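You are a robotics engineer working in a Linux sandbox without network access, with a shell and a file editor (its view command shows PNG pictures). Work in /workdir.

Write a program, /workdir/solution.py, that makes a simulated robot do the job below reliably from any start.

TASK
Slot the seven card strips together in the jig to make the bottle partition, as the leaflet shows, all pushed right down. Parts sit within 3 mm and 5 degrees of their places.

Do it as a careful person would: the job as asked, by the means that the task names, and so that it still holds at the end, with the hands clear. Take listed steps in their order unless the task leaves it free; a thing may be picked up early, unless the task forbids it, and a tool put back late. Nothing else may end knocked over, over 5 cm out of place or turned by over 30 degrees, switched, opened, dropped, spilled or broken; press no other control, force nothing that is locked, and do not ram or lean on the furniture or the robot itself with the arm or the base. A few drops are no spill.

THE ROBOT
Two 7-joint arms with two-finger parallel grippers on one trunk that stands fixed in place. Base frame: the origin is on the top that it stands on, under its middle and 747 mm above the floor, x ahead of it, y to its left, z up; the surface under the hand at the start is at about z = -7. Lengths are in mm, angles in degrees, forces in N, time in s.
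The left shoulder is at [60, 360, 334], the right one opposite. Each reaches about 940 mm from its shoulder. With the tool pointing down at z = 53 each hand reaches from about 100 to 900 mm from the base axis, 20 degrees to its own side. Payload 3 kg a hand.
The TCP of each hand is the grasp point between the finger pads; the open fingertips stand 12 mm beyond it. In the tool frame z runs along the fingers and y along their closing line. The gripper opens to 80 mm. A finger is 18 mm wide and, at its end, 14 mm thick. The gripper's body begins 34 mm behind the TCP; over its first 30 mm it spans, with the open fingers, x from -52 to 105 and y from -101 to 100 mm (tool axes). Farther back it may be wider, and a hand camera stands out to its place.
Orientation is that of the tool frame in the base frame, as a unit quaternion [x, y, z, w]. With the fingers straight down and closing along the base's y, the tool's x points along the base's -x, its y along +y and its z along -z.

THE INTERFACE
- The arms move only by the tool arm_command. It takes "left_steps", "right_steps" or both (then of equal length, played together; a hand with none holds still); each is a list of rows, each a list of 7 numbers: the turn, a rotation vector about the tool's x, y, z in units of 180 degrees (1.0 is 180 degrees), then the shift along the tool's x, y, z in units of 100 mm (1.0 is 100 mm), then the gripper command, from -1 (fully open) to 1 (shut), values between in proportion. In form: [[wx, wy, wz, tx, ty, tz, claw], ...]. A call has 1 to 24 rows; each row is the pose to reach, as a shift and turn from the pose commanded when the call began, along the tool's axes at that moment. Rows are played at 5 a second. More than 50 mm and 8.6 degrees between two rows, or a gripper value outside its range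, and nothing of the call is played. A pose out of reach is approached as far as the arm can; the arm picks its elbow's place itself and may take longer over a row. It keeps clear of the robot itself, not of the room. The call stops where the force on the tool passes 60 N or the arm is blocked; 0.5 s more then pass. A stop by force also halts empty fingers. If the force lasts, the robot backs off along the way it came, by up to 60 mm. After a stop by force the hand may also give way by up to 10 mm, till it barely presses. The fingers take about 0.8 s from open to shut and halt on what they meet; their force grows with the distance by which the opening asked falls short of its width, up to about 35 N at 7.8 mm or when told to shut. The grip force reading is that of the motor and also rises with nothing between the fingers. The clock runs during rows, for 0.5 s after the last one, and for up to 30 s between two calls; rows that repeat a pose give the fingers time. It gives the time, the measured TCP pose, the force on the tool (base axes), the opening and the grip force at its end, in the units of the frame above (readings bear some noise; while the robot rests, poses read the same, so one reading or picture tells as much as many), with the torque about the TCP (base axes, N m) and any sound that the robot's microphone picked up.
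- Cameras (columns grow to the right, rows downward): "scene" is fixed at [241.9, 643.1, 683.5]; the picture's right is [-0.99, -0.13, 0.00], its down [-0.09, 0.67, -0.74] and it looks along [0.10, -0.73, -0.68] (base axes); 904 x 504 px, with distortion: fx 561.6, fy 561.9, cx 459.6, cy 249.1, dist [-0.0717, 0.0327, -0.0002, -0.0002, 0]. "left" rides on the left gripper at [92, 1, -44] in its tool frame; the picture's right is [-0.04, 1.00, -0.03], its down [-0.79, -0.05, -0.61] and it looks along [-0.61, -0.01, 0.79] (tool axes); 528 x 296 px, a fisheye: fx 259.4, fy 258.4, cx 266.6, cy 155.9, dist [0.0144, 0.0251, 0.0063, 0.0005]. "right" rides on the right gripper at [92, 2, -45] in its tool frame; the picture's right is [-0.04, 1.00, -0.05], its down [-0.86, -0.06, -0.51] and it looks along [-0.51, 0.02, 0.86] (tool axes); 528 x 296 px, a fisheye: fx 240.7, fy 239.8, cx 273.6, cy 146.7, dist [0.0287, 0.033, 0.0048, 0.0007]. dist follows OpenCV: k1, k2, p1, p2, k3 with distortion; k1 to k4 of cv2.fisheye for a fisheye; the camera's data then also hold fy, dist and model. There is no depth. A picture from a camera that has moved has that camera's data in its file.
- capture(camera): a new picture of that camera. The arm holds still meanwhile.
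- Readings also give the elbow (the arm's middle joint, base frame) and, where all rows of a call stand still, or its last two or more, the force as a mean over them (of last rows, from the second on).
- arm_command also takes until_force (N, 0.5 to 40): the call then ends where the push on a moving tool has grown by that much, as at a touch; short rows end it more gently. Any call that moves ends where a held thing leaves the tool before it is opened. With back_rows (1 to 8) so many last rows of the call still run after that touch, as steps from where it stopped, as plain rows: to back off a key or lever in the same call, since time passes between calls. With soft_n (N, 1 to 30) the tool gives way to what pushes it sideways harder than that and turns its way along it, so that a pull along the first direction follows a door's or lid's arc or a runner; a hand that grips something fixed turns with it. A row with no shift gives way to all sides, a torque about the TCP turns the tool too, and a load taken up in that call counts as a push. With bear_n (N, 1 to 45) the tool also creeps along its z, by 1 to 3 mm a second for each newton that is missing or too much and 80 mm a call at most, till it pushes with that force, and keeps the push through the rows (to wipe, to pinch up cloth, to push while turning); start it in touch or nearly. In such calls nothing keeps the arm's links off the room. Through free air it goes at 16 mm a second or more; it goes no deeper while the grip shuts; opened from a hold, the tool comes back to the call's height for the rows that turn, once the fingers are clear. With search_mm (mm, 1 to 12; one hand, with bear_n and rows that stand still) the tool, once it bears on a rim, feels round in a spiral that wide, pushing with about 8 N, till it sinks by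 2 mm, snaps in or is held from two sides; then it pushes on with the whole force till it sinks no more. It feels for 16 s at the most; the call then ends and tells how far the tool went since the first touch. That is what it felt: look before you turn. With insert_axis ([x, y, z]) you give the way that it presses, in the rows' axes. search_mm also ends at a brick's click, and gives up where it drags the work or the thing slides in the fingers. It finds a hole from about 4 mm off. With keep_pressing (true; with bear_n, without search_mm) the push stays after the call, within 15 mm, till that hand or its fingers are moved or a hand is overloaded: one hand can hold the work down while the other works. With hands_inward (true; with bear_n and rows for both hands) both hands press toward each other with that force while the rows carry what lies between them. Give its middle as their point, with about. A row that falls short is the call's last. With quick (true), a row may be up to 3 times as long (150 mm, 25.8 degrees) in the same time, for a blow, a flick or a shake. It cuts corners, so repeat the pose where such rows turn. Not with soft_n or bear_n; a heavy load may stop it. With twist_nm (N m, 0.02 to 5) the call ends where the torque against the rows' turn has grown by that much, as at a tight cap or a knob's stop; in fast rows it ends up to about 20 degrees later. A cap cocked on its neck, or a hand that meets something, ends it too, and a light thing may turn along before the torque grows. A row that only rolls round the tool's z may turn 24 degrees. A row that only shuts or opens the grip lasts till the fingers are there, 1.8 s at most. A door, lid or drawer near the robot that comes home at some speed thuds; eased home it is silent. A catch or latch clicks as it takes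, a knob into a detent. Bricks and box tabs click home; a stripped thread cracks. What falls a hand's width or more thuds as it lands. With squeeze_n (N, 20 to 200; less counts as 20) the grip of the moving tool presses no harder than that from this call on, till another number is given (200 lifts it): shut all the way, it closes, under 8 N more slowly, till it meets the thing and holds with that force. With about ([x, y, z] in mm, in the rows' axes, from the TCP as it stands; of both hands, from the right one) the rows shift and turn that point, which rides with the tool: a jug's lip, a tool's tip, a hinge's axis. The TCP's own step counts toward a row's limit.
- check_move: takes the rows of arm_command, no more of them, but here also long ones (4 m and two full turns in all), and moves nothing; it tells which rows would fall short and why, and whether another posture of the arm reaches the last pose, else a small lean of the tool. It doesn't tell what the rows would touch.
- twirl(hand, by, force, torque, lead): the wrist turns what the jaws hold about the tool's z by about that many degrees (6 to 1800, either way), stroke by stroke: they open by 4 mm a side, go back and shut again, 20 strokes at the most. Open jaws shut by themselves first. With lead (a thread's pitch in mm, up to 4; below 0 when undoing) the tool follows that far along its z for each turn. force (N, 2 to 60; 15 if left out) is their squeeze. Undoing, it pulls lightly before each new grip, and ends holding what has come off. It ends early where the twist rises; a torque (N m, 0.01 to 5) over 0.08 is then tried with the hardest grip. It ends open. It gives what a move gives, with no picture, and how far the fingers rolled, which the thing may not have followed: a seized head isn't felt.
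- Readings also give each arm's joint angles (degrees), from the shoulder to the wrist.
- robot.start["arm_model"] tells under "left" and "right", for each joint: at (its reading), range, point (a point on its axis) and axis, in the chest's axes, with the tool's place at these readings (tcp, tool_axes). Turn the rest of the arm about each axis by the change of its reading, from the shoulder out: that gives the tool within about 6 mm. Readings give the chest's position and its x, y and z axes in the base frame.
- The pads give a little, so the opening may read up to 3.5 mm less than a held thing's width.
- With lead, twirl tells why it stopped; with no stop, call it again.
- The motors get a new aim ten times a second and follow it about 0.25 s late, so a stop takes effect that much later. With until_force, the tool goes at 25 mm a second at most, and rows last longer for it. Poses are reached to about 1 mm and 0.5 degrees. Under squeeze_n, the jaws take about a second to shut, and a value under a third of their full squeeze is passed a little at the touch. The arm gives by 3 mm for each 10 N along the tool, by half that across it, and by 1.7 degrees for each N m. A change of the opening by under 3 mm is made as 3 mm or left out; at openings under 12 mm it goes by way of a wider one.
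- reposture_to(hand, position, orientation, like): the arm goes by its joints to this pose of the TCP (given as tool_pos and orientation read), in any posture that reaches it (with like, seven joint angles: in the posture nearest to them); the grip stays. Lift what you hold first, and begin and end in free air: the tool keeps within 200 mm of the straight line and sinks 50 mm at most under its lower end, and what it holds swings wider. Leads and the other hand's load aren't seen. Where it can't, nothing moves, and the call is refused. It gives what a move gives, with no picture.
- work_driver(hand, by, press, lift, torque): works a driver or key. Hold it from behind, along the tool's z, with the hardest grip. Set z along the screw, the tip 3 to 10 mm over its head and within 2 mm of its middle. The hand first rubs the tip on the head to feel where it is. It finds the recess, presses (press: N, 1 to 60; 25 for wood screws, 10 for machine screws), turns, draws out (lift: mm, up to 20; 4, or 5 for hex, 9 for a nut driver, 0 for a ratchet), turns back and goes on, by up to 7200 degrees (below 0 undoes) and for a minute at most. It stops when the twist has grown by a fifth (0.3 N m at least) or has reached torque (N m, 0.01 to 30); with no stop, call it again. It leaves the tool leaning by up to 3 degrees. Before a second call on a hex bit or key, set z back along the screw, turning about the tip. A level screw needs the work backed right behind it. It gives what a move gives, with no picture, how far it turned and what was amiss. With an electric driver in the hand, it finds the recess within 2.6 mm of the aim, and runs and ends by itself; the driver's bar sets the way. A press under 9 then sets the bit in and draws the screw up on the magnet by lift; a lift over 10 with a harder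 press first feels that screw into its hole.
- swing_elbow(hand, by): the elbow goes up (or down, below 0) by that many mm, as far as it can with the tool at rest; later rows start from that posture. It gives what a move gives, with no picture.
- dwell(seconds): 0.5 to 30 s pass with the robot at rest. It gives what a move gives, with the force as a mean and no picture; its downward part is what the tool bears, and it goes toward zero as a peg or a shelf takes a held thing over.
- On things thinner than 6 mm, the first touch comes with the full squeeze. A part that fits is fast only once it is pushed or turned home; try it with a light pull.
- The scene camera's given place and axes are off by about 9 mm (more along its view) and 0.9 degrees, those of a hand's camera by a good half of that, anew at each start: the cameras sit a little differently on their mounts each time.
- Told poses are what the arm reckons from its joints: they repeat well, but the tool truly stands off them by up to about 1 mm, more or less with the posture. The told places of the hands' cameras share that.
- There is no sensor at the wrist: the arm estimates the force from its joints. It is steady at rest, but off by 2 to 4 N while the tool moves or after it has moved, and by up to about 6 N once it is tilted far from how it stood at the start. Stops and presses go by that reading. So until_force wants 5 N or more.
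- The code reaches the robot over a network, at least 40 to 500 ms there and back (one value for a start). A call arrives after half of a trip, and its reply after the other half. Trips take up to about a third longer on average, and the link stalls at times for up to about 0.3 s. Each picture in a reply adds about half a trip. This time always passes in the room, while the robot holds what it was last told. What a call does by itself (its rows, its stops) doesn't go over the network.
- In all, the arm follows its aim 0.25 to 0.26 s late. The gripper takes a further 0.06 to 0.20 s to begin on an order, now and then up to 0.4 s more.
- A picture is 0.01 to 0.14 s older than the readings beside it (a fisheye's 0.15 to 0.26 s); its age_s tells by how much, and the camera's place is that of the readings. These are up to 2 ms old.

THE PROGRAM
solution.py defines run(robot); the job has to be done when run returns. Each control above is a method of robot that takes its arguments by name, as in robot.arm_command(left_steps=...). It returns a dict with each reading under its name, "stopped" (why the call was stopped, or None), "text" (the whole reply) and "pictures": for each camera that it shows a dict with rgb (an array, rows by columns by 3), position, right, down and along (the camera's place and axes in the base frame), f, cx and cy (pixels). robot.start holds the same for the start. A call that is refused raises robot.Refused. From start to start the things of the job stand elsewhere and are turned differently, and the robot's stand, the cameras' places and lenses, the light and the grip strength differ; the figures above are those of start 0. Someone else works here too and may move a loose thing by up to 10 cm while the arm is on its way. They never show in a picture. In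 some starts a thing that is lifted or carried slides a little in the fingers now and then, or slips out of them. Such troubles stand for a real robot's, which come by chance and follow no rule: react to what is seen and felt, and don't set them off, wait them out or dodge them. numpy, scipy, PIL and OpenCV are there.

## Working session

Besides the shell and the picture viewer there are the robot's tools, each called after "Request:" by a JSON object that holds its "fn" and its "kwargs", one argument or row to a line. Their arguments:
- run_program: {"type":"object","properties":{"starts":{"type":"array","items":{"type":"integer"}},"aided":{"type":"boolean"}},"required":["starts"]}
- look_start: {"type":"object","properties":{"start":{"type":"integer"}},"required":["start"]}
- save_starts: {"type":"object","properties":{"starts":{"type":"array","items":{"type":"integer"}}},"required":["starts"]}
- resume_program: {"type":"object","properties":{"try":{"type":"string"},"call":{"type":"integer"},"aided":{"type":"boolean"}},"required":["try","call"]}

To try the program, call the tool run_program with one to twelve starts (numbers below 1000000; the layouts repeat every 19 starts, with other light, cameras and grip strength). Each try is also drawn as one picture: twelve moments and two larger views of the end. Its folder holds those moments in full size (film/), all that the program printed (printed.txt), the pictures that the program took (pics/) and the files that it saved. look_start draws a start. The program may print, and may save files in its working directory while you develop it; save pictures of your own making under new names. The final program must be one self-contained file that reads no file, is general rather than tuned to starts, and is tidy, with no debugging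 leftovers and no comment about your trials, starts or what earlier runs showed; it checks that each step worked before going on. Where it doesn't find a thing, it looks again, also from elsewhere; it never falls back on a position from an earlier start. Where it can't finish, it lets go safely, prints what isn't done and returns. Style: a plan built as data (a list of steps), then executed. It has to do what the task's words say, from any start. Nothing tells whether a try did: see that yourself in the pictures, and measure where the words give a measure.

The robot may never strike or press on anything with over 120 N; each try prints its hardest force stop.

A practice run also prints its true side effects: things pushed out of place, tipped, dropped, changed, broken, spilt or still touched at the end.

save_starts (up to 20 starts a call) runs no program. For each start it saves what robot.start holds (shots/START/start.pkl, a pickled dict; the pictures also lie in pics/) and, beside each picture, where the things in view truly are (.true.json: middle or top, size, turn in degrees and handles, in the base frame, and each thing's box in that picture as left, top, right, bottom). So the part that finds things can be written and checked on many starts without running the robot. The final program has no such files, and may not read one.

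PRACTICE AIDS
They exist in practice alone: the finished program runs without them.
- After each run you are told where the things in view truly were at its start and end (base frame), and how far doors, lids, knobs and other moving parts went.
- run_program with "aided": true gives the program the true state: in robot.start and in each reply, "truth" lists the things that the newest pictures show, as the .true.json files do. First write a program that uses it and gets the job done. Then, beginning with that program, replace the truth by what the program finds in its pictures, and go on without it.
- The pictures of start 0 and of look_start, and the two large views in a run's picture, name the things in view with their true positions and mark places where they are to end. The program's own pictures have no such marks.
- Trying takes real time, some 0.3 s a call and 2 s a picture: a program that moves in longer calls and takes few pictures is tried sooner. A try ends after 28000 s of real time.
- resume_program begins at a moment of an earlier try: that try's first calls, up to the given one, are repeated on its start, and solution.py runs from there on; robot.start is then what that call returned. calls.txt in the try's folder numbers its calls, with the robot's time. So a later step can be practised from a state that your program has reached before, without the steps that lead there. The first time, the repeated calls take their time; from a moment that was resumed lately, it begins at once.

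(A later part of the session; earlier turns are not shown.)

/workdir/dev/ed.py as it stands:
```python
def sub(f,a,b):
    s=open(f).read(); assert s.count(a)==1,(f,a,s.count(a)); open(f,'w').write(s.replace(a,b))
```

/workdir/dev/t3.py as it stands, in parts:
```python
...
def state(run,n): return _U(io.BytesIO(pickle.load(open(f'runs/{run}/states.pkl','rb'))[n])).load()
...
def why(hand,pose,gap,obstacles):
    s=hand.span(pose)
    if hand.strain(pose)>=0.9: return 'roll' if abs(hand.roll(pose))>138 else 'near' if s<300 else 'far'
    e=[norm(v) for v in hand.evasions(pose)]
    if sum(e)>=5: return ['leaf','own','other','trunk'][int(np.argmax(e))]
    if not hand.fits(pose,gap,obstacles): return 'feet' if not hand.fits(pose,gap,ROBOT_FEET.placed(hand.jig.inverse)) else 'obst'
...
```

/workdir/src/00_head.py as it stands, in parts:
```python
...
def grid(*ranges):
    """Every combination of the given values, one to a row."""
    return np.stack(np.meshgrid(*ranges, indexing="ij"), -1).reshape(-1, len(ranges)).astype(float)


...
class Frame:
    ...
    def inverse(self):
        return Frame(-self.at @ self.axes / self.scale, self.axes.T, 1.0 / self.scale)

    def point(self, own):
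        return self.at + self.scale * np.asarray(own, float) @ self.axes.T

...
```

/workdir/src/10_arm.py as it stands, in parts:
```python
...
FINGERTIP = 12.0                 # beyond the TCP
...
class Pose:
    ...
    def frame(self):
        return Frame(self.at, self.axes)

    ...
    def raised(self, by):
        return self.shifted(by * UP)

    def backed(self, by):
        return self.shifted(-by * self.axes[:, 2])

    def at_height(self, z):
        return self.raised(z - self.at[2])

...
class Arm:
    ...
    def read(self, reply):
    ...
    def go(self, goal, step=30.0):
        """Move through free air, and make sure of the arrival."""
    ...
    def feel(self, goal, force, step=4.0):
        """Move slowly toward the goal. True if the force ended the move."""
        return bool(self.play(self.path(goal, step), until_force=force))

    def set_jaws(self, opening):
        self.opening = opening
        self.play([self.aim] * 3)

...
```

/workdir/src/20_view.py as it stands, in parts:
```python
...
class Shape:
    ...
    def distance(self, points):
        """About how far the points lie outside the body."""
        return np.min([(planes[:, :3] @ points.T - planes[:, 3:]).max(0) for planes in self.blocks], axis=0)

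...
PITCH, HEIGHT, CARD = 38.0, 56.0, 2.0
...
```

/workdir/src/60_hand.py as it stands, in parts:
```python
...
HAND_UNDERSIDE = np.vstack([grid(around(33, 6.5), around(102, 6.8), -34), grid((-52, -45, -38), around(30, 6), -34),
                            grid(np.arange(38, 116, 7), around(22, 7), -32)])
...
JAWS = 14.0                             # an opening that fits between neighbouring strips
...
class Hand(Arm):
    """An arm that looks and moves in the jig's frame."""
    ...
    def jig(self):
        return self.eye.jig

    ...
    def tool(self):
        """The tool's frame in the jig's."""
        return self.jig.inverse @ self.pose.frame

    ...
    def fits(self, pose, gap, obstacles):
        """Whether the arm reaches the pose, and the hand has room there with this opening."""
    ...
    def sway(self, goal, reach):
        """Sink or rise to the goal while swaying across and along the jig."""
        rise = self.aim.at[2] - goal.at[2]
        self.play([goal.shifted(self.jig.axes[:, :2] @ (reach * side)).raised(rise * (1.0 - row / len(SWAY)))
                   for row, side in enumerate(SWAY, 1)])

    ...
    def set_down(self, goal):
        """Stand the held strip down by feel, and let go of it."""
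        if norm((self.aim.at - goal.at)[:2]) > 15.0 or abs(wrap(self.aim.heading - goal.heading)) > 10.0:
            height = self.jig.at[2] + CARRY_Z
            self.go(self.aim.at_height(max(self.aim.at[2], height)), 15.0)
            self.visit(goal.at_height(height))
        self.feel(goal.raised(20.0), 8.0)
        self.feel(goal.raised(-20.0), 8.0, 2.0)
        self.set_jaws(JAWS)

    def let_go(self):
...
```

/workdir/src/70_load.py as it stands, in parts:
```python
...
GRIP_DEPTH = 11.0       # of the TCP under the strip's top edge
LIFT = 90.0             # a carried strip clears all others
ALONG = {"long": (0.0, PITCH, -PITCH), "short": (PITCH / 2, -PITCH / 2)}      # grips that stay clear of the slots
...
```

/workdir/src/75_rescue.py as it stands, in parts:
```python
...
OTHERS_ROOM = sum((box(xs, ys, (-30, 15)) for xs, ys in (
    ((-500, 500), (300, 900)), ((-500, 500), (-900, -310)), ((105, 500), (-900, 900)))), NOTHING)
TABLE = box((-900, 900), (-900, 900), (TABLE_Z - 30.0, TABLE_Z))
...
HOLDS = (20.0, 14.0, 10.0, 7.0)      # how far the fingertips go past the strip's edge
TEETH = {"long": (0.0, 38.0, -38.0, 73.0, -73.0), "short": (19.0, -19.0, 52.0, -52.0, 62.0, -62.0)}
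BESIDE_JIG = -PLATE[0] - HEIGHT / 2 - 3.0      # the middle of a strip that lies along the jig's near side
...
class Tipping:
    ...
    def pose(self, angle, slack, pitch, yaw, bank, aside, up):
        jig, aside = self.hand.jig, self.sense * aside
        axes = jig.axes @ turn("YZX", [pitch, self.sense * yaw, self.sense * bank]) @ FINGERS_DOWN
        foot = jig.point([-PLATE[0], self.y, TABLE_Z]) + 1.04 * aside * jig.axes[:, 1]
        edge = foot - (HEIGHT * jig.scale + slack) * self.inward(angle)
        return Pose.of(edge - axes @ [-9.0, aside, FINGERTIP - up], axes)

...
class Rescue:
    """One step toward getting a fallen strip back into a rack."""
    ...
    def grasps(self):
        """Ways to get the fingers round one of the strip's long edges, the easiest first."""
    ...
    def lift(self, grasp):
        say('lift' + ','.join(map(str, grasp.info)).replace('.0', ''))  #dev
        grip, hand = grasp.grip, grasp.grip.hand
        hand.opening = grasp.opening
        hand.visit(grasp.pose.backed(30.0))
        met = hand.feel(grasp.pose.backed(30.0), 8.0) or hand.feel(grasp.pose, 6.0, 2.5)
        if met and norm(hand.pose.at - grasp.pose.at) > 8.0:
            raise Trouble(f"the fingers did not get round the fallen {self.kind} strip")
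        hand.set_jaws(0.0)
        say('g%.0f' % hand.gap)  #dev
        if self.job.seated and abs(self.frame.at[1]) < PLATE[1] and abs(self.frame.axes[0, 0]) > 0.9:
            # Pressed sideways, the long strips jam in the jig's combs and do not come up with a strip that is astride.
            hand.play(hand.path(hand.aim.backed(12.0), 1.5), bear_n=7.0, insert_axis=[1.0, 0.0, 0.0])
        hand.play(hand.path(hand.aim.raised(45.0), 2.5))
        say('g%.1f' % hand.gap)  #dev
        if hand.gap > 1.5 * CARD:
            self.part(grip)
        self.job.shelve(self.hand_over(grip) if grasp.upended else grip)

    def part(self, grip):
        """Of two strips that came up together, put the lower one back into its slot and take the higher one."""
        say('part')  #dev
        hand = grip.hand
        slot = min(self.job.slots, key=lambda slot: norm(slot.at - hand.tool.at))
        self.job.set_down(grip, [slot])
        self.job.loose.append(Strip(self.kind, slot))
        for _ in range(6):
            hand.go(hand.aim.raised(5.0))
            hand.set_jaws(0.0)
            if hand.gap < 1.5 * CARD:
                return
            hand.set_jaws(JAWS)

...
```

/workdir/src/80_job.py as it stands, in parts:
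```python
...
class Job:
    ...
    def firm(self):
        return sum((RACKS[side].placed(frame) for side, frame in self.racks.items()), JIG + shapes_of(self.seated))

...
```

```bash
cd /workdir && cat dev/build.py dev/x13.py dev/x14.py dev/g5.py; ls dev; cat dev/hook.py 2>/dev/null; cat /tmp/d.py
```

```text
import sys,glob,pickle,base64
# usage: build.py dev1.py [dev2.py ...] [RUN:CALL]
src=''.join(open(f).read() for f in sorted(glob.glob('src/*.py')))
res=''
if sys.argv[1:]==['final']:
    src=''.join(l[6:] if l.startswith('#final') else l for l in src.splitlines(True) if not l.rstrip().endswith('#dev'))
    open('solution.py','w').write(src); compile(src,'solution.py','exec'); sys.exit()
for a in sys.argv[1:]:
    if ':' in a:
        run,n=a.split(':'); res="\nRESUME = %r\n"%base64.b64encode(pickle.load(open(f'runs/{run}/states.pkl','rb'))[int(n)])+f'RESUME_AT = {n}\n'
    else: src+='\n'+open(a).read()
open('solution.py','w').write(src+open('dev/hook.py').read()+res)
compile(open('solution.py').read(),'solution.py','exec')

def _stop(self, *a): raise KeyError('needs pushing')
Rescue.slide = Rescue.drag = Rescue.lay_flat = _stop

def drop(job, kind, x, y, z, yaw, bank=0.0):
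    place = Strip(kind, Frame.level([x, y, 28], yaw))
    strip, grip, source, target = job.choose([s for s in job.loose if s.kind == kind], place)
    job.loose.remove(strip); load = Load(grip, source); hand = grip.hand
    hand.go(load.drawn(90.0), 15.0); home = load.grip.pose(target.nudged([0, 0, 0, bank*np.cos(np.radians(target.yaw-yaw)), 0, 0], -28*UP))
    hand.visit(home.raised(90.0)); hand.go(home.raised(z), 15.0)
    hand.opening = 80.0 if bank else 10.0; hand.play([hand.aim]*5 + hand.path(home.raised(90.0), 15.0))
    return place
def rescue(job, near, expected, rounds=2):
    for i in range(rounds):
        job.again = near, expected, i; checkpoint(job, 'search'); del job.again
        job.setbacks = i
        strip = job.search(near, expected)
        if not strip: return
        job.found = strip; checkpoint(job, 'found'); del job.found
        try:
            frame = Rescue(job, strip).act()
            if not frame:
                job.find_strips(); print('OK' if not job.missing_kinds() else 'MISSING')
                if not job.missing_kinds(): return True
                frame = job.busy_hand.tool
        except Trouble as t:
            print(t); frame = strip.frame; job.busy_hand.let_go()
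        near, expected = frame.at, [strip, Strip(strip.kind, frame)]
def run(robot):
    job = restore()
    if 'found' in vars(job):
        print(Rescue(job, vars(job).pop('found')).act())
        if not DROPS: return
        job.find_strips()
    if 'again' in vars(job):
        if not rescue(job, *vars(job).pop('again')[:2], ROUNDS): return
    for d in DROPS:
        place = drop(job, *d)
        if not rescue(job, place.frame.at, [], ROUNDS): return
ROUNDS = 2
exec(open('dev/t3.py').read())
job=state(sys.argv[1],int(sys.argv[2])); t=time.time()
for g in itertools.islice(Rescue(job,job.found).grasps(),5): print(g.info,round(g.opening),round(time.time()-t,1))
print(time.time()-t)
a1.py
a2.py
a3.py
a4.py
a5.py
a6.py
a7.py
a8.py
aided1.py
base.py
build.py
e1.py
e2.py
e3.py
e4.py
e5.py
e6.py
e7.py
e8.py
ed.py
f1.py
f2.py
g1.py
g2.py
g3.py
g4.py
g5.py
hook.py
j1.py
j2.py
job1.py
lib.py
mont.py
p.py
s1.py
slips.py
t1.py
t2.py
t3.py
t4.py
t5.py
tr.py
u.py
x1.py
x10.py
x11.py
x12.py
x13.py
x14.py
x2.py
x3.py
x4.py
x5.py
x6.py
x7.py
x8.py
x8h.py
x9.py

DBG = {}; SHOWQ = False; SHOWT = False
np.set_printoptions(suppress=True, precision=2, linewidth=200)
import pickle as _pickle, time as _time, traceback as _tb
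class _Spy:
    def __init__(s, robot):
        s._r = robot; s.start = robot.start; s.Refused = robot.Refused; s.log = []; s.lines = []; s.last = robot.start; s.tag = ''; s.n = 0; s.seen = []; s.drop_in = None; s.said = set()
        s.n = globals().get('RESUME_AT', 0); s.t0 = _time.time()
        if not s.n and ('left' not in s.start.get('pictures', {}) or 'right' not in s.start['pictures']):
            s.start = dict(s.start); s.start['pictures'] = {c: robot.capture(camera=c)['pictures'][c] for c in ('left', 'right', 'scene')}
    def __getattr__(s, name):
        f = getattr(s._r, name)
        def call(**kw):
            fake = False
            if _time.time()-s.t0 > globals().get('LIMIT', 1500): raise KeyError('dev time limit')
            if name == 'arm_command' and s.drop_in is not None:
                key = [k for k in kw if k.endswith('_steps')][0]; rows = kw[key]
                if s.last[key[:-5]+'finger_gap'] < 4 and rows[0][6] == 1.0:
                    if s.drop_in < len(rows):
                        kw[key] = rows[:s.drop_in]+[row[:6]+[0.8] for row in (rows+rows[-1:]*2)[s.drop_in:s.drop_in+4]]; fake = True; s.drop_in = None
                    else: s.drop_in -= len(rows)
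            r = f(**kw); s.n += 1
            if fake:
                r = dict(f(**{key: [[0, 0, 0, 0, 0, 0, 1.0]]*3})); s.n += 1; r['stopped'] = '): test drop, held thing left'
            if name == 'capture':
                c = kw['camera']; p = dict(r['pictures'][c]); p['side'] = c; p['tag'] = s.tag; p['n'] = s.n
                p['truth'] = r.get('truth'); p['read'] = {k: v for k, v in s.last.items() if k.startswith(('left_', 'right_'))}
                p['eye'] = {h.side: (h.eye.first_guess.at, h.eye.first_guess.yaw, h.eye.first_guess.scale, h.eye.values.copy()) for h in _hands if h.eye}.get(c)
                p['png'] = cv2.imencode('.png', p.pop('rgb'))[1]
                s.log.append(p); s.lines.append(f'{s.n} capture {c} #{len(s.log)-1} {s.tag}')
            elif name == 'check_move':
                s.lines.append(f"{s.n} check {r['text'][:300]}")
            else:
                s.last = r
                for side in ('left', 'right'):
                    if side+'_steps' in kw or kw.get('hand') == side:
                        o = {k: v for k, v in kw.items() if not k.endswith('_steps')}
                        extra = [l for l in r['text'].split('\n') if not l.startswith(('left', 'right', 'time', 'chest', 'stopped', 'truth')) and l not in s.said]; s.said.update(extra)
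                        P = Pose.of(r[side+'_tool_pos'], Rotation.from_quat(r[side+'_orientation']).as_matrix())
                        h = [h for h in _hands if h.side == side and h.eye]
                        J = Frame.level(h[0].jig.at, h[0].jig.yaw) if h else ORIGIN
                        f1 = lambda v: '['+' '.join('%.1f' % x for x in v)+']'
                        tr = ''
                        T = [t for t in r.get('truth') or [] if 'strip' in t['name']]
                        if T:
                            t = min(T, key=lambda t: norm(t['centre']-P.at+15*UP))
                            if norm(t['centre']-P.at) < 70 and r[side+'_finger_gap'] < 4:
                                tr = ' in%s t%d' % (f1(turn('z', P.heading).T @ (t['centre']-P.at)), t['tilt']); T.remove(t)
                            for t in T:
                                key = (*t['centre'], t['tilt'])
                                if not any(np.abs(np.subtract(key, k)).max() < 1.5 for k in s.seen):
                                    s.seen.append(key); tr += ' NEW%s%s y%d t%d' % (t['name'][0], f1(J.inverse.point(t['centre'])), (t['yaw']-J.yaw+45) % 180-45, t['tilt'])
                        s.lines.append(f"{s.n} t{r['time']:.0f} {name[:3]} {side[0]} {f1(J.inverse.point(P.at))} h{wrap(P.heading-J.yaw):.1f} p{P.pitch:.1f} b{P.bank:.1f} F{f1(r[side+'_wrist_force'] @ J.axes)}{' T'+f1(10*np.array(r[side+'_torque']) @ J.axes) if SHOWT else ''} g{r[side+'_finger_gap']}{tr} {' '.join(f'{k[:5]}={v}' for k, v in o.items())} {('STOP '+r['stopped'].split('):')[-1][:40]) if r['stopped'] else ''} {extra or ''}" + (f" q{[round(x) for x in r[side+'_joint angles']]}" if SHOWQ else ''))
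            return r
        return call
_run = run
def run(robot):
    spy = _Spy(robot); t0 = _time.time(); c0 = _time.process_time()
    globals()['_spy'] = spy
    try:
        _run(spy)
    except Exception:
        print(_tb.format_exc()[-500:])
    finally:
        _pickle.dump({'log': spy.log, 'truth': robot.start.get('truth')}, open('log.pkl', 'wb'))
        open('trace.txt', 'w').write('\n'.join(spy.lines)+'\n')
        _score(); print('real %.0f cpu %.0f' % (_time.time()-t0, _time.process_time()-c0))
def say(t): print(t, end=' ')
def note(*a):
    _spy.lines.append('   # '+' '.join(str(x) for x in a))

_hands = []
_hi = Hand.__init__
def _hinit(self, *a):
    _hi(self, *a); _hands.append(self)
Hand.__init__ = _hinit

import io as _io, base64 as _b64
_states = {}
class _P(_pickle.Pickler):
    def persistent_id(self, o):
        if isinstance(o, type) and globals().get(o.__name__) is o and o is not Rotation: return o.__name__
        if o is _spy: return '_spy'
class _U(_pickle.Unpickler):
    def persistent_load(self, name): return globals()[name]
def checkpoint(what, label=''):
    f = _io.BytesIO(); _P(f).dump(what); _states[_spy.n] = f.getvalue(); note('CHECKPOINT', _spy.n, label)
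    _pickle.dump(_states, open('states.pkl', 'wb'))
def restore():
    if 'RESUME' not in globals(): return None
    what = _U(_io.BytesIO(_b64.b64decode(RESUME))).load()
    _hands[:] = (what[0] if isinstance(what, tuple) else what).hands
    return what
def _score():
    h = [h for h in _hands if h.eye]
    if not h: return
    T = [t for t in _spy._r.capture(camera='scene').get('truth') or [] if 'strip' in t['name']]
    J = Frame.level(h[0].jig.at, h[0].jig.yaw)
    if T: print('\nEND', ' '.join('%s%d,%d,%d/%d' % (t['name'][0], *J.inverse.point(t['centre']).round(), t['tilt']) for t in T))

_cases = []
def report(job, hand, spot, expected, strip):
    b = DBG.get('best'); T = {}
    for p in _spy.log[-4:]:
        for t in p['truth'] or []:
            if 'strip' in t['name']: T[tuple(t['centre'])] = t
    T = [dict(t, at=hand.jig.inverse.point(t['centre'])) for t in T.values()]
    T = [t for t in T if all(norm(t['at']-k.frame.at) > 7 for k in job.loose+job.seated)]
    _cases.append(dict(tag=_spy.tag, kinds=job.missing_kinds(), spot=spot, T=T, racks={k: (f.at, f.axes) for k, f in job.racks.items()}, **{n: [(q.kind, q.frame.at, q.frame.axes) for q in L] for n, L in dict(loose=job.loose, seated=job.seated, expected=expected).items()}))
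    _pickle.dump(_cases, open('cases.pkl', 'wb'))
    if b:
        t = min(T, key=lambda t: norm(t['at']-b.frame.at), default=None); tilt = np.degrees(np.arccos(b.frame.axes[2, 2]))
        bad = t and (norm(t['at']-b.frame.at) > 3.5 or abs(t['tilt']-tilt) > 8)
        m = '<%s%d,%d,%d t%d y%d w%d%s>' % ('' if strip else 'NONE ', *b.frame.at, tilt, b.frame.yaw, DBG['worth'], ' TRUE %d,%d,%d t%d' % (*t['at'], t['tilt']) if bad else '' if t else '?')
        say(m); note(m)

if 'before' not in globals():
    def before(job, step): pass
DROPS=[('short',15,5,60,0,25),('short',0,217,14,0,25),('short',0,-95,28,0,-25),('short',0,-95,28,0,25)]
```

```bash
cd /workdir && cat dev/t3.py dev/ed.py; python3 dev/g5.py 065_start126 254; nproc
```

```text
exec(open('dev/lib.py').read())
import io
class _U(pickle.Unpickler):
    def persistent_load(self,name): return globals().get(name)
def state(run,n): return _U(io.BytesIO(pickle.load(open(f'runs/{run}/states.pkl','rb'))[n])).load()
def say(*a): pass
note=say
class R: pass
def fake(n,seated=7):
    for m in (n,n+19,n+95,n+114):
        try: J=true_jig(truth(m))
        except Exception: J=None
        if J: break
    r=R(); r.start=start(n); job=Job(r)
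    if J is None: J={6:Frame.level([298,-129,9],-14,.95),11:Frame.level([307,56,3],0,.95),17:Frame.level([348,-45,3],0,.93),2:Frame.level([356,50,3],0,.95),14:Frame.level([289,-113,5],-8,.95)}[n]; print('guess',n)
    for h in job.hands: h.eye=Eye(J)
    job.racks={'left':Frame.level([0,200/J.scale,0]),'right':Frame.level([0,-205/J.scale,0])}
    P=[s.arguments[0] for s in make_plan() if s.action is Job.slot_in]
    job.seated=P[:seated]
    job.loose=[Strip('long' if side=='left' else 'short',rack@Frame.level([0,y,24.5])) for side,rack in job.racks.items() for y in RACK_SLOTS[side]]
    return job
def why(hand,pose,gap,obstacles):
    s=hand.span(pose)
    if hand.strain(pose)>=0.9: return 'roll' if abs(hand.roll(pose))>138 else 'near' if s<300 else 'far'
    e=[norm(v) for v in hand.evasions(pose)]
    if sum(e)>=5: return ['leaf','own','other','trunk'][int(np.argmax(e))]
    if not hand.fits(pose,gap,obstacles): return 'feet' if not hand.fits(pose,gap,ROBOT_FEET.placed(hand.jig.inverse)) else 'obst'
if __name__=='__main__' and sys.argv[0].endswith('t3.py'):
  for n in range(19):
    job=fake(n,6); O=job.obstacles; print(n,job.hands[0].jig.at.round(),round(job.hands[0].jig.yaw),round(job.hands[0].jig.scale,2))
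    for h in job.hands:
      for sense in (1,-1):
        out=[]
        for y in around(76,38):
            t=Tipping(h,y,sense); w=[(i,why(h,p,TIPPING_GAP,O)) for i,p in enumerate(t.keys)]; w=[f'{b}{a}' for a,b in w if b]
            out.append(w[0] if w else 'OK')
        print('   ',h.side[0],sense,*out,end=' |')
    print()
def sub(f,a,b):
    s=open(f).read(); assert s.count(a)==1,(f,a,s.count(a)); open(f,'w').write(s.replace(a,b))
1.8544085025787354
2
```

```bash
cd /workdir && cat > dev/g6.py <<'E'
exec(open('dev/t3.py').read())
from collections import Counter
job=state(sys.argv[1],int(sys.argv[2])); s=job.found
print(s.kind,s.frame.at,Rotation.from_matrix(s.frame.axes).as_euler('ZYX',degrees=True),[(q.kind,q.frame.at.round()) for q in job.loose],job.racks['left'].at,job.hands[0].jig.at,job.hands[0].jig.yaw)
F=Hand.fits; Hand.fits=lambda *a:True
G=list(Rescue(job,s).grasps()); Hand.fits=F
O=job.obstacles; firm=job.firm+TABLE
C=Counter()
for g in G:
    h=g.grip.hand
    w=why(h,g.pose,0.0,firm) or why(h,g.pose,g.opening,O) or why(h,g.pose.backed(30),g.opening,O)
    if w=='obst': w='table' if not h.fits(g.pose,0,TABLE) else 'firm' if not h.fits(g.pose,0,firm) else 'others' if not h.fits(g.pose,g.opening,OTHERS_ROOM) else 'obst'
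    C[g.info[0],g.info[3],g.info[-1],w]+=1
for k in sorted(C,key=str): print(k,C[k])
E
python3 dev/g6.py 065_start126 254
```

```text
short [  1.89 192.01  11.5 ] [ 4.75 -0.4  90.23] [('short', array([   0., -188.,   24.])), ('short', array([  -0., -222.,   24.])), ('short', array([   0., -256.,   25.]))] [ -0.03 200.79  -0.03] [306.9    0.99  11.25] 0.2500990297647067
('l', 22.0, False, 'firm') 36
('l', 22.0, False, 'leaf') 12
('l', 22.0, True, 'firm') 12
('l', 22.0, True, 'leaf') 8
('l', 22.0, True, 'near') 22
('l', 22.0, True, 'others') 6
('l', 28.0, False, 'firm') 36
('l', 28.0, False, 'leaf') 12
('l', 28.0, True, 'firm') 13
('l', 28.0, True, 'leaf') 15
('l', 28.0, True, 'near') 33
('l', 28.0, True, 'others') 8
('l', 28.0, True, 'table') 3
('l', 34.0, False, 'leaf') 21
('l', 34.0, False, 'table') 51
('l', 34.0, True, 'leaf') 15
('l', 34.0, True, 'near') 33
('l', 34.0, True, 'table') 24
('l', 45.0, False, 'leaf') 33
('l', 45.0, False, 'table') 63
('l', 45.0, True, 'leaf') 24
('l', 45.0, True, 'near') 40
('l', 45.0, True, 'table') 32
('r', 22.0, False, 'firm') 36
('r', 22.0, False, 'leaf') 12
('r', 22.0, True, 'firm') 22
('r', 22.0, True, 'leaf') 8
('r', 22.0, True, 'other') 4
('r', 22.0, True, 'others') 14
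('r', 28.0, False, 'firm') 36
('r', 28.0, False, 'leaf') 12
('r', 28.0, True, 'firm') 28
('r', 28.0, True, 'leaf') 15
('r', 28.0, True, 'other') 6
('r', 28.0, True, 'others') 17
('r', 28.0, True, 'table') 6
('r', 34.0, False, 'leaf') 21
('r', 34.0, False, 'table') 51
('r', 34.0, True, 'far') 6
('r', 34.0, True, 'leaf') 15
('r', 34.0, True, 'other') 6
('r', 34.0, True, 'table') 45
('r', 45.0, False, 'leaf') 33
('r', 45.0, False, 'table') 63
('r', 45.0, True, 'far') 41
('r', 45.0, True, 'leaf') 9
('r', 45.0, True, 'other') 8
('r', 45.0, True, 'table') 38
```

```bash
cd /workdir && python3 - <<'E'
exec(open('dev/ed.py').read())
sub('src/75_rescue.py','52.0, -52.0, 62.0, -62.0','52.0, -52.0, 65.0, -65.0')
E
python3 dev/g5.py 065_start126 254; echo "DROPS=[]" > /tmp/d.py; python3 dev/build.py dev/x13.py dev/x14.py /tmp/d.py 065_start126:254
```

```text
1.9184186458587646
```

```bash
cd /workdir && cat >> dev/g6.py <<'E'
x, share, z = grid((-9, -3, 3, 9), np.linspace(0, 1, 4), np.linspace(FINGERTIP, -30, 7)).T
for g in G:
    if g.info[0]=='l' and abs(g.info[1])>60 and not g.info[-1] and g.info[3]<30:
        h=g.grip.hand; tool=h.jig.inverse@g.pose.frame; out=[]
        for gap in (0,g.opening):
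            finger = np.column_stack([x, gap / 2 + share * np.interp(z, (-20, 0), (27, 14)), z]); P=tool.point(np.vstack([finger, finger * [1, -1, 1]]))
            d=firm.distance(P); out+=[d.min().round(1),P[d.argmin()].round()]
        P=tool.point(HAND_UNDERSIDE); d=firm.distance(P)
        print(g.info,round(g.opening),*out,d.min().round(1),P[d.argmin()].round())
E
python3 dev/g6.py 065_start126 254 | tail -9
```

```text
('l', 65.0, 15.0, 28.0, 62, 7.0, False) 27 8.4 [ 55. 190.  18.] 7.1 [ 76. 157.  -5.] -2.4 [54. 75. 15.]
('l', -65.0, 15.0, 22.0, -68, 10.0, False) 39 11.1 [ 58. 167.  20.] 5.7 [ 65. 156.  -6.] -6.7 [47. 94. 14.]
('l', -65.0, 15.0, 22.0, -68, 7.0, False) 32 11.4 [ 58. 162.  21.] 8.5 [ 65. 155.  -4.] -5.0 [47. 96. 18.]
('l', -65.0, 15.0, 28.0, -62, 10.0, False) 32 10.7 [ 58. 150.  19.] 4.3 [ 64. 158.  -8.] -5.7 [43. 73. -6.]
('l', -65.0, 15.0, 28.0, -62, 7.0, False) 27 11.0 [ 58. 146.  20.] 7.0 [ 65. 157.  -5.] -6.3 [35. 94.  6.]
('l', -65.0, 0.0, 22.0, -68, 10.0, False) 39 9.3 [ 59. 178.   5.] 7.4 [ 61. 155.  -5.] -5.3 [50. 79. 15.]
('l', -65.0, 0.0, 22.0, -68, 7.0, False) 32 9.7 [ 60. 173.   6.] 10.0 [ 57. 205.  19.] -1.9 [51. 75. 16.]
('l', -65.0, 0.0, 28.0, -62, 10.0, False) 32 9.5 [ 59. 179.   6.] 6.0 [ 61. 157.  -6.] -6.6 [49. 94. 14.]
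('l', -65.0, 0.0, 28.0, -62, 7.0, False) 27 9.9 [ 60. 171.   5.] 8.7 [ 61. 155.  -3.] -5.5 [50. 78.  8.]
```

```bash
cd /workdir && grep CHECKPOINT runs/062_start119/trace.txt | head -12; sed -n '/CHECKPOINT 114/,+40p' runs/062_start119/trace.txt | cut -c1-170
```

```text
   # CHECKPOINT 0 find the jig
   # CHECKPOINT 34 find the strips
   # CHECKPOINT 47 slot in the far long strip
   # CHECKPOINT 59 slot in the far long strip
   # CHECKPOINT 72 search
   # CHECKPOINT 78 slot in the far long strip
   # CHECKPOINT 91 search
   # CHECKPOINT 104 slot in the far long strip
   # CHECKPOINT 117 search
   # CHECKPOINT 149 search
   # CHECKPOINT 183 search
   # CHECKPOINT 324 search
```

```bash
cd /workdir && sed -n '/CHECKPOINT 47/,/CHECKPOINT 149/p' runs/062_start119/trace.txt | grep -v capture | cut -c1-150 | sed -n '1,14p;70,125p'; python3 dev/build.py dev/x13.py dev/x14.py /tmp/d.py 062_start119:117
```

```text
   # CHECKPOINT 47 slot in the far long strip
48 t68 arm r [28.8 329.2 126.6] h-0.1 p26.2 b-0.1 F[-1.6 -0.8 0.8] g80.0   
49 t68 arm r [28.7 329.2 126.6] h-0.1 p26.2 b-0.0 F[-1.4 -0.7 0.8] g80.0   
51 t70 arm r [28.3 138.7 126.5] h-0.1 p26.1 b-0.0 F[-1.9 0.2 0.9] g80.0   
52 t71 arm r [28.4 139.1 126.5] h0.0 p26.1 b-0.0 F[-2.1 -0.0 1.0] g80.0   
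   # plan long [ -0.18 235.14  24.66] right 0.0 10.0 0 -90 [ 0.4   0.11  0.39  1.03 -0.3  -0.15]
54 t73 arm r [-1.3 233.5 106.3] h-0.1 p9.5 b0.4 F[-0.5 -1.1 0.4] g14.1   
55 t74 arm r [0.3 233.3 69.7] h-0.1 p9.7 b0.4 F[-0.8 -0.2 0.7] g14.1   
56 t76 arm r [0.2 233.9 41.6] h-0.1 p9.7 b0.3 F[-2.1 0.2 0.8] g14.1 until=10.0  
57 t78 arm r [0.1 233.8 41.3] h-0.1 p9.7 b0.3 F[-2.3 -0.1 0.6] g2.1   
58 t80 arm r [-0.4 233.6 61.9] h-0.2 p9.7 b0.4 F[-1.5 -0.8 -0.5] g2.1   
59 t81 arm r [-1.0 234.0 131.7] h-0.1 p9.7 b0.4 F[-1.9 -1.7 -0.6] g0.0  STOP  the held thing left the tool; the comma 
   # CHECKPOINT 59 slot in the far long strip
60 t84 arm r [29.7 -81.0 150.1] h0.1 p30.1 b0.1 F[-3.5 -0.8 2.5] g0.0   
125 t170 arm r [11.7 68.9 142.4] h0.4 p22.9 b0.3 F[-1.4 -0.3 -1.0] g79.8   
127 t173 arm r [62.5 201.3 124.4] h70.4 p38.0 b0.3 F[-2.3 -1.4 0.9] g79.8   
128 t174 arm r [62.3 201.2 124.3] h70.2 p38.1 b0.3 F[-2.0 -1.6 1.1] g79.8   
   # <9,213,31 t43 y179 w18?>
130 t187 arm r [47.2 200.4 105.2] h-0.2 p0.2 b0.1 F[0.2 -0.0 1.2] g29.4   
131 t191 arm r [46.9 200.9 47.4] h-0.1 p0.2 b0.1 F[-0.3 -0.8 0.9] g29.4 until=8.0  
132 t197 arm r [47.2 202.3 48.4] h-0.1 p0.1 b0.8 F[-1.1 3.2 8.7] g13.2   
133 t199 arm r [47.8 201.1 74.2] h-0.1 p0.1 b0.2 F[-1.6 -0.0 10.8] g3.6   
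134 t200 arm r [47.7 201.2 73.9] h-0.1 p0.2 b0.1 F[-0.5 -0.9 0.8] g3.1 until=8.0 STOP  the force on the tool changed by as muc 
135 t202 arm r [47.8 201.3 73.9] h-0.1 p0.2 b0.1 F[-0.4 -0.8 1.4] g14.3   
136 t203 arm r [48.4 201.4 105.7] h-0.1 p-0.1 b-0.2 F[-0.2 -0.8 0.4] g14.3   
137 t206 arm r [31.1 -81.1 150.8] h-0.0 p30.0 b-0.2 F[-0.9 0.1 0.4] g14.3   
138 t206 arm r [31.2 -80.7 150.9] h0.1 p30.0 b-0.1 F[-0.9 0.1 0.4] g14.3   
140 t209 arm r [31.7 -330.8 151.2] h0.1 p30.0 b-0.1 F[-2.4 -1.4 0.7] g14.3   
141 t210 arm r [31.7 -330.5 151.3] h-0.0 p30.0 b-0.2 F[-2.5 -1.4 0.8] g14.3   
143 t216 arm r [30.2 245.2 150.6] h0.1 p30.1 b-0.2 F[-2.2 -1.1 1.7] g14.3   
144 t217 arm r [30.3 331.8 150.7] h0.1 p30.1 b-0.1 F[-3.7 -1.0 1.3] g14.3   
145 t218 arm r [30.4 331.4 150.7] h0.0 p30.1 b-0.1 F[-3.6 -0.9 1.2] g14.3   
147 t220 arm r [30.5 81.7 150.0] h0.2 p30.0 b0.0 F[-3.5 1.3 0.0] g14.3   
148 t221 arm r [30.5 81.7 150.0] h0.1 p30.0 b-0.1 F[-3.2 1.1 0.2] g14.3   
   # found [('short', array([   0.36, -222.75,   24.25])), ('short', array([   0.31, -189.22,   24.3 ])), ('short', array([   0.3 , -257.02,   24.85])
   # CHECKPOINT 149 search
```

Request:
{"fn": "resume_program", "kwargs": {
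  "try": "062_start119",
  "call": 117,
  "aided": true
}}

```text
start 119: the program ran to its end; ended at 369 s after 105 calls; force stops 0; side effects: none; picture: runs/066_start119/film.png
truly, at the start (base frame, mm): long strip middle [303.0, -166.0, 28.0], turned 13.0 degrees; long strip middle [305.0, -201.0, 28.0], turned 13.0 degrees; long strip middle [318.0, -232.0, 28.0], turned 13.0 degrees; short strip middle [392.0, -544.0, 28.0], turned 13.0 degrees; short strip middle [399.0, -577.0, 28.0], turned 13.0 degrees; short strip middle [407.0, -610.0, 28.0], turned 13.0 degrees; short strip middle [415.0, -642.0, 28.0], turned 13.0 degrees; spine cloth roll middle [506.0, -112.0, 5.0], turned -117.0 degrees; green swatch middle [351.0, -52.0, 11.0], turned -66.0 degrees; blue swatch middle [331.0, 29.0, 11.0], turned -77.0 degrees; leaflet middle [595.0, -411.0, 131.0], turned -79.0 degrees; orange swatch middle [335.0, 108.0, 11.0], turned -77.0 degrees; leaflet middle [494.0, 235.0, 131.0], turned -77.0 degrees; purple swatch middle [199.0, -80.0, 11.0], turned -77.0 degrees; red swatch middle [193.0, 82.0, 11.0], turned -70.0 degrees; cream swatch middle [150.0, -24.0, 11.0], turned -54.0 degrees
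truly, at the end (base frame, mm): long strip middle [310.0, -188.0, 15.0], turned 13.0 degrees; long strip middle [293.0, -118.0, -7.0], turned 14.0 degrees; long strip middle [302.0, -113.0, -5.0], turned 14.0 degrees; short strip middle [392.0, -544.0, 28.0], turned 13.0 degrees; short strip middle [399.0, -577.0, 28.0], turned 13.0 degrees; short strip middle [407.0, -610.0, 28.0], turned 13.0 degrees; short strip middle [415.0, -642.0, 28.0], turned 13.0 degrees; leaflet middle [595.0, -411.0, 131.0], turned -79.0 degrees; spine cloth roll middle [506.0, -112.0, 5.0], turned -117.0 degrees; green swatch middle [351.0, -52.0, 11.0], turned -66.0 degrees; purple swatch middle [199.0, -80.0, 11.0], turned -77.0 degrees; blue swatch middle [331.0, 29.0, 11.0], turned -77.0 degrees; cream swatch middle [150.0, -24.0, 11.0], turned -54.0 degrees; orange swatch middle [335.0, 108.0, 11.0], turned -77.0 degrees
<9,213,31 t43 y-179 w19 TRUE 9,217,27 t42> liftr,38,0,22,21,20,False g13 g3.1 part the fingers do not hold the long strip
<-99,296,8 t44 y0 w3 TRUE 1,211,18 t70> <2,217,28 t45 y179 w5 TRUE 1,211,18 t70> <-10,181,29 t43 y0 w11> <-10,182,28 t41 y0 w15> liftr,0,15,12,30,20,False g16 g3.6 part MISSING

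END l2,211,11/90 l1,283,-11/90 l11,285,-9/90 s0,-155,24/0 s0,-188,24/0 s0,-222,24/0 s0,-255,24/0
real 262 cpu 60
```

```bash
cd /workdir && grep -v capture runs/066_start119/trace.txt | cut -c1-190 | sed -n '9,24p;50,95p'
```

```text
128 t173 arm r [62.1 201.5 125.3] h70.1 p37.8 b-0.2 F[-1.8 -1.9 1.8] g79.8   
   # <9,213,31 t43 y-179 w19 TRUE 9,217,27 t42>
   # CHECKPOINT 129 found
130 t188 arm r [46.8 189.3 109.1] h0.2 p0.1 b21.8 F[0.1 -0.6 0.3] g19.9   
131 t190 arm r [47.0 189.3 73.3] h0.2 p0.1 b21.8 F[-0.5 -0.6 1.6] g19.9 until=8.0  
132 t193 arm r [47.4 200.5 46.5] h0.2 p0.1 b21.8 F[0.4 -0.7 1.5] g19.5 NEWl[-0.1 163.7 24.4] y0 t6 until=6.0  
133 t199 arm r [47.3 200.0 46.6] h0.1 p0.3 b21.7 F[0.6 -2.4 1.7] g12.6 NEWl[9.2 217.0 28.4] y0 t38 NEWl[-6.3 199.0 24.4] y0 t3   
134 t203 arm r [47.1 200.7 90.8] h0.2 p-0.0 b22.2 F[0.4 -0.7 -0.1] g3.1 in[-39.5 13.7 -33.4] t20 NEWl[-6.6 206.3 72.4] y0 t20   
135 t205 arm r [41.7 199.9 74.1] h-0.0 p0.1 b8.5 F[0.1 -0.5 1.1] g3.1 in[-39.3 5.3 -34.7] t7 NEWl[-11.9 201.4 54.4] y0 t7 until=8.0 STOP  the force on the tool changed by as muc 
136 t206 arm r [42.0 200.7 73.9] h-0.0 p-0.1 b7.8 F[0.8 -0.4 1.5] g3.1 in[-39.6 4.5 -34.5] t6 until=8.0 STOP  the force on the tool changed by as muc 
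137 t208 arm r [41.9 200.7 73.5] h-0.0 p0.0 b7.7 F[0.0 0.2 0.8] g14.3 NEWl[1.7 202.3 37.4] y0 t12 NEWl[-10.4 199.0 37.4] y0 t9   
138 t208 arm r [41.3 200.0 78.8] h-0.0 p0.0 b7.7 F[0.0 0.5 0.7] g14.3 NEWl[1.6 210.6 18.4] y0 t70 NEWl[-10.1 182.5 26.4] y0 t42   
139 t210 arm r [41.3 200.1 78.6] h-0.0 p0.0 b7.7 F[-0.0 0.3 0.9] g0.0   
   # CHECKPOINT 139 search
140 t211 arm r [41.6 200.5 105.4] h-0.1 p0.1 b7.5 F[0.3 -0.2 0.5] g80.0   
141 t213 arm r [11.3 327.7 142.2] h0.1 p22.8 b-0.2 F[-2.0 -0.6 0.9] g80.0   
   # <-10,181,29 t43 y0 w11>
177 t286 arm r [0.9 295.9 156.8] h0.2 p23.1 b0.0 F[-1.5 0.1 -0.4] g80.0   
178 t286 arm r [0.9 295.6 156.7] h0.3 p23.1 b-0.1 F[-1.3 0.2 -0.3] g80.0   
180 t288 arm r [20.1 203.3 161.5] h-0.2 p3.0 b-0.0 F[-1.7 0.3 2.2] g80.0   
181 t289 swi r [20.0 203.5 161.3] h-0.2 p3.1 b-0.1 F[-0.5 -0.6 2.4] g80.0 hand=right by=200.0  
182 t290 arm r [20.1 203.4 161.3] h-0.2 p3.1 b0.0 F[-0.4 -0.7 2.1] g80.0   
184 t292 arm r [0.9 65.8 157.2] h-0.0 p22.8 b0.2 F[-1.5 -0.4 0.3] g80.0   
185 t293 arm r [1.0 66.1 157.2] h-0.0 p22.8 b0.2 F[-1.4 -0.2 0.4] g80.0   
187 t296 arm r [69.0 199.0 138.7] h70.1 p38.1 b-0.3 F[-2.4 -2.3 1.1] g80.0   
188 t297 arm r [69.0 198.8 138.9] h70.0 p38.0 b-0.3 F[-2.2 -2.0 0.9] g80.0   
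   # <-10,182,28 t41 y0 w15>
   # CHECKPOINT 189 found
190 t312 arm r [-3.8 163.3 104.5] h2.3 p13.9 b12.4 F[-0.4 -0.1 1.9] g23.5   
191 t314 arm r [-3.4 164.5 71.1] h2.3 p14.0 b12.3 F[-2.5 1.0 1.3] g23.5 until=8.0  
192 t317 arm r [-10.4 169.9 43.2] h2.4 p13.6 b12.6 F[-0.2 0.3 1.2] g23.5 until=6.0  
193 t323 arm r [-10.4 169.8 43.6] h2.5 p13.5 b12.6 F[-0.4 0.3 2.4] g16.2 NEWl[-10.1 182.5 28.4] y0 t39 NEWl[-0.9 164.9 24.4] y0 t3   
194 t327 arm r [-11.4 170.1 88.0] h2.2 p13.4 b12.3 F[-1.3 0.0 -0.3] g3.6 in[10.2 1.6 -17.6] t11 NEWl[1.6 210.6 11.4] y0 t90 NEWl[-11.5 176.6 60.4] y0 t11   
195 t329 arm r [-2.2 167.2 66.8] h0.5 p14.8 b2.0 F[-1.2 -1.9 1.3] g3.6 in[8.8 -1.0 -17.4] t1 NEWl[-3.1 168.5 38.4] y0 t1 until=8.0 STOP  the force on the tool changed by as muc 
196 t332 arm r [-2.3 166.1 53.9] h0.2 p14.8 b0.7 F[-1.8 -2.7 0.4] g3.6 in[9.6 -1.1 -17.5] t1 NEWl[-3.6 166.6 25.4] y0 t1 until=8.0 STOP  the force on the tool changed by as muc 
197 t333 arm r [-2.9 166.8 53.8] h0.2 p14.8 b0.7 F[-0.8 -1.5 0.5] g13.4 NEWl[-3.1 168.5 24.4] y0 t6 NEWl[5.9 167.4 35.4] y0 t6   
198 t334 arm r [-2.9 166.8 58.9] h0.2 p14.8 b0.7 F[-1.0 -1.1 -0.1] g13.4   
199 t335 arm r [-2.8 166.8 59.1] h0.3 p14.9 b0.6 F[-0.7 -1.4 0.4] g3.4 in[9.2 -1.6 -23.7] t1   
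200 t337 arm r [-2.2 167.4 59.0] h0.3 p14.9 b0.6 F[-1.0 -0.8 -0.4] g14.3   
201 t338 arm r [-2.7 167.0 64.3] h0.3 p14.9 b0.6 F[-1.2 -0.8 1.1] g14.3   
202 t339 arm r [-2.6 167.3 64.4] h0.5 p14.8 b0.9 F[-1.3 0.2 1.3] g2.9 in[9.0 -2.1 -28.0] t2   
203 t341 arm r [-2.7 166.9 144.4] h0.4 p15.0 b0.7 F[-2.6 -0.9 0.5] g2.9 in[8.8 -2.6 -28.0] t3 NEWl[-2.6 166.3 104.4] y0 t3   
204 t342 arm r [-0.9 234.1 145.0] h0.1 p15.0 b0.2 F[-0.9 -1.7 0.2] g2.9 in[9.4 -2.6 -28.6] t4 NEWl[-1.2 233.8 105.4] y0 t4   
205 t346 arm r [-0.1 234.4 79.7] h0.1 p15.0 b0.1 F[-1.2 -0.3 1.4] g2.9 in[8.8 -1.9 -28.3] t4 NEWl[-0.2 233.6 40.4] y0 t4 until=8.0 STOP  the force on the tool changed by as muc 
206 t347 arm r [-0.0 234.5 79.7] h0.1 p14.9 b0.1 F[-1.3 -0.2 1.2] g2.9 in[8.8 -2.0 -28.3] t4 until=8.0 STOP  the force on the tool changed by as muc 
207 t349 arm r [-0.0 234.5 79.7] h0.1 p15.0 b0.1 F[-1.5 -0.4 1.2] g13.9 NEWl[-0.8 235.7 39.4] y0 t9 NEWl[9.0 233.5 39.4] y0 t10   
208 t350 arm r [-0.5 234.5 105.0] h0.1 p15.0 b0.1 F[-1.8 0.0 -0.3] g13.9 NEWl[1.0 282.6 -10.6] y0 t90 NEWl[10.9 285.4 -8.6] y0 t90   
209 t353 arm r [31.6 -81.8 149.8] h0.0 p30.3 b0.0 F[-3.7 0.9 1.6] g13.9   
210 t354 arm r [31.7 -81.4 149.9] h0.0 p30.2 b-0.1 F[-3.4 0.9 1.5] g13.9   
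212 t356 arm r [31.3 -331.0 150.4] h0.0 p30.2 b-0.1 F[-3.7 -0.1 0.7] g13.9   
213 t357 arm r [31.4 -331.0 150.5] h0.0 p30.2 b-0.1 F[-3.7 -0.2 0.5] g13.9   
215 t363 arm r [30.4 245.1 150.2] h0.1 p30.3 b-0.3 F[-3.0 -0.3 1.4] g13.9   
216 t364 arm r [29.7 331.7 150.2] h0.2 p29.9 b0.1 F[-2.6 -1.2 0.4] g13.9   
217 t365 arm r [29.8 331.3 150.3] h0.2 p29.8 b0.2 F[-2.7 -1.5 0.5] g13.9   
219 t367 arm r [30.0 80.7 150.2] h0.1 p30.3 b0.1 F[-2.8 0.6 0.9] g13.9   
220 t368 arm r [30.1 81.0 150.3] h0.2 p30.2 b0.2 F[-2.6 0.6 1.0] g13.9   
   # found [('short', array([   0.32, -223.31,   24.66])), ('short', array([   0.3 , -189.24,   24.51])), ('short', array([   0.37, -257.15,   24.86])), ('short', array([   0.11, -155.43,   
```

View /workdir/runs/066_start119/film.png

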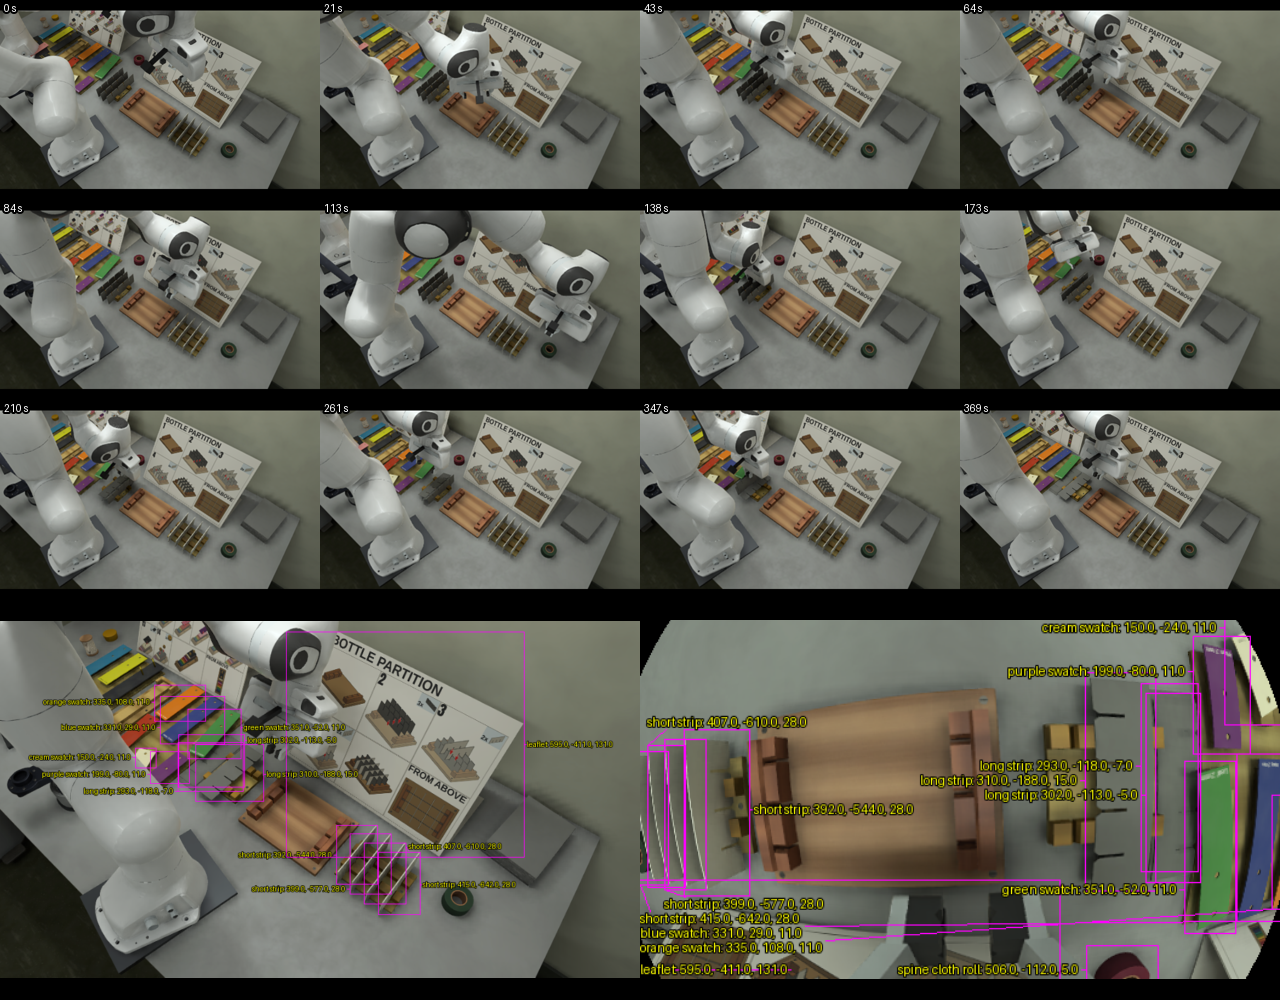

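```bash
cd /workdir && grep -ho ' g[0-9]\.[0-9]' runs/06[12]_start*/trace.txt | sort | uniq -c | tr '\n' ' '; python3 - <<'E'
exec(open('dev/ed.py').read())
sub('src/60_hand.py','''        self.feel(goal.raised(20.0), 8.0)
        self.feel(goal.raised(-20.0), 8.0, 2.0)
        self.set_jaws(JAWS)
''','''        self.go(goal.at_height(self.aim.at[2]))
        if not self.feel(goal.raised(20.0), 8.0):
            self.feel(goal.raised(-20.0), 8.0, 2.0)
        self.sway(goal.at_height(self.pose.at[2] - 1.5), np.array([0.0, 3.0]))
        self.feel(goal.raised(-20.0), 8.0, 2.0)
        self.set_jaws(JAWS)
''')
sub('src/75_rescue.py','if hand.gap > 1.5 * CARD','if hand.gap > ONE_CARD')
sub('src/75_rescue.py','if hand.gap < 1.5 * CARD','if hand.gap < ONE_CARD')
sub('src/70_load.py','hand.gap < 1.5 * CARD','hand.gap < ONE_CARD')
sub('src/70_load.py','LIFT = 90.0 ','ONE_CARD = 2.45         # jaws that stay wider than this hold more than one strip\nLIFT = 90.0 ')
E
python3 dev/build.py dev/x13.py dev/x14.py /tmp/d.py 066_start119:129
```

```text
   1497  g0.0       2  g0.2       5  g0.7       3  g0.8       3  g0.9       3  g1.0       5  g1.1       7  g1.2       6  g1.3     584  g1.8     227  g1.9     682  g2.0     230  g2.1       1  g2.9       1  g3.1       3  g3.4      41  g3.6       2  g3.8 
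```

Request:
{"fn": "resume_program", "kwargs": {
  "try": "066_start119",
  "call": 129,
  "aided": true
}}

```text
start 119: the program ran to its end; ended at 219 s after 22 calls; force stops 0; side effects: the hand isn't clear of part long; picture: runs/067_start119/film.png
truly, at the start (base frame, mm): long strip middle [303.0, -166.0, 28.0], turned 13.0 degrees; long strip middle [305.0, -201.0, 28.0], turned 13.0 degrees; long strip middle [318.0, -232.0, 28.0], turned 13.0 degrees; short strip middle [392.0, -544.0, 28.0], turned 13.0 degrees; short strip middle [399.0, -577.0, 28.0], turned 13.0 degrees; short strip middle [407.0, -610.0, 28.0], turned 13.0 degrees; short strip middle [415.0, -642.0, 28.0], turned 13.0 degrees; spine cloth roll middle [506.0, -112.0, 5.0], turned -117.0 degrees; green swatch middle [351.0, -52.0, 11.0], turned -66.0 degrees; blue swatch middle [331.0, 29.0, 11.0], turned -77.0 degrees; leaflet middle [595.0, -411.0, 131.0], turned -79.0 degrees; orange swatch middle [335.0, 108.0, 11.0], turned -77.0 degrees; leaflet middle [494.0, 235.0, 131.0], turned -77.0 degrees; purple swatch middle [199.0, -80.0, 11.0], turned -77.0 degrees; red swatch middle [193.0, 82.0, 11.0], turned -70.0 degrees; cream swatch middle [150.0, -24.0, 11.0], turned -54.0 degrees
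truly, at the end (base frame, mm): long strip middle [308.0, -197.0, 28.0], turned 13.0 degrees; long strip middle [287.0, -170.0, 28.0], turned 13.0 degrees; long strip middle [319.0, -234.0, 28.0], turned 13.0 degrees; short strip middle [392.0, -544.0, 28.0], turned 13.0 degrees; short strip middle [399.0, -577.0, 28.0], turned 13.0 degrees; short strip middle [407.0, -610.0, 28.0], turned 13.0 degrees; short strip middle [415.0, -642.0, 28.0], turned 13.0 degrees; green swatch middle [351.0, -52.0, 11.0], turned -66.0 degrees; purple swatch middle [199.0, -80.0, 11.0], turned -77.0 degrees; spine cloth roll middle [506.0, -112.0, 5.0], turned -117.0 degrees; blue swatch middle [331.0, 29.0, 11.0], turned -77.0 degrees; cream swatch middle [150.0, -24.0, 11.0], turned -54.0 degrees; orange swatch middle [335.0, 108.0, 11.0], turned -77.0 degrees; red swatch middle [193.0, 82.0, 11.0], turned -70.0 degrees; leaflet middle [595.0, -411.0, 131.0], turned -79.0 degrees; binding nut middle [58.0, 121.0, -2.0], turned 131.0 degrees
liftr,38,0,22,21,20,False g13 g2.9 part None

END l-2,202,24/6 l-17,233,24/0 l0,164,24/6 s0,-155,24/0 s0,-188,24/0 s0,-222,24/0 s0,-255,24/0
real 68 cpu 1
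```

```bash
cd /workdir && echo "DROPS=[('short',0,-95,28,0,25),('short',0,95,28,0,-25),('short',0,-95,28,0,-25)]" > /tmp/d.py; python3 dev/build.py dev/x13.py dev/x14.py /tmp/d.py 061_start126:173
```

```text
(no output)
```

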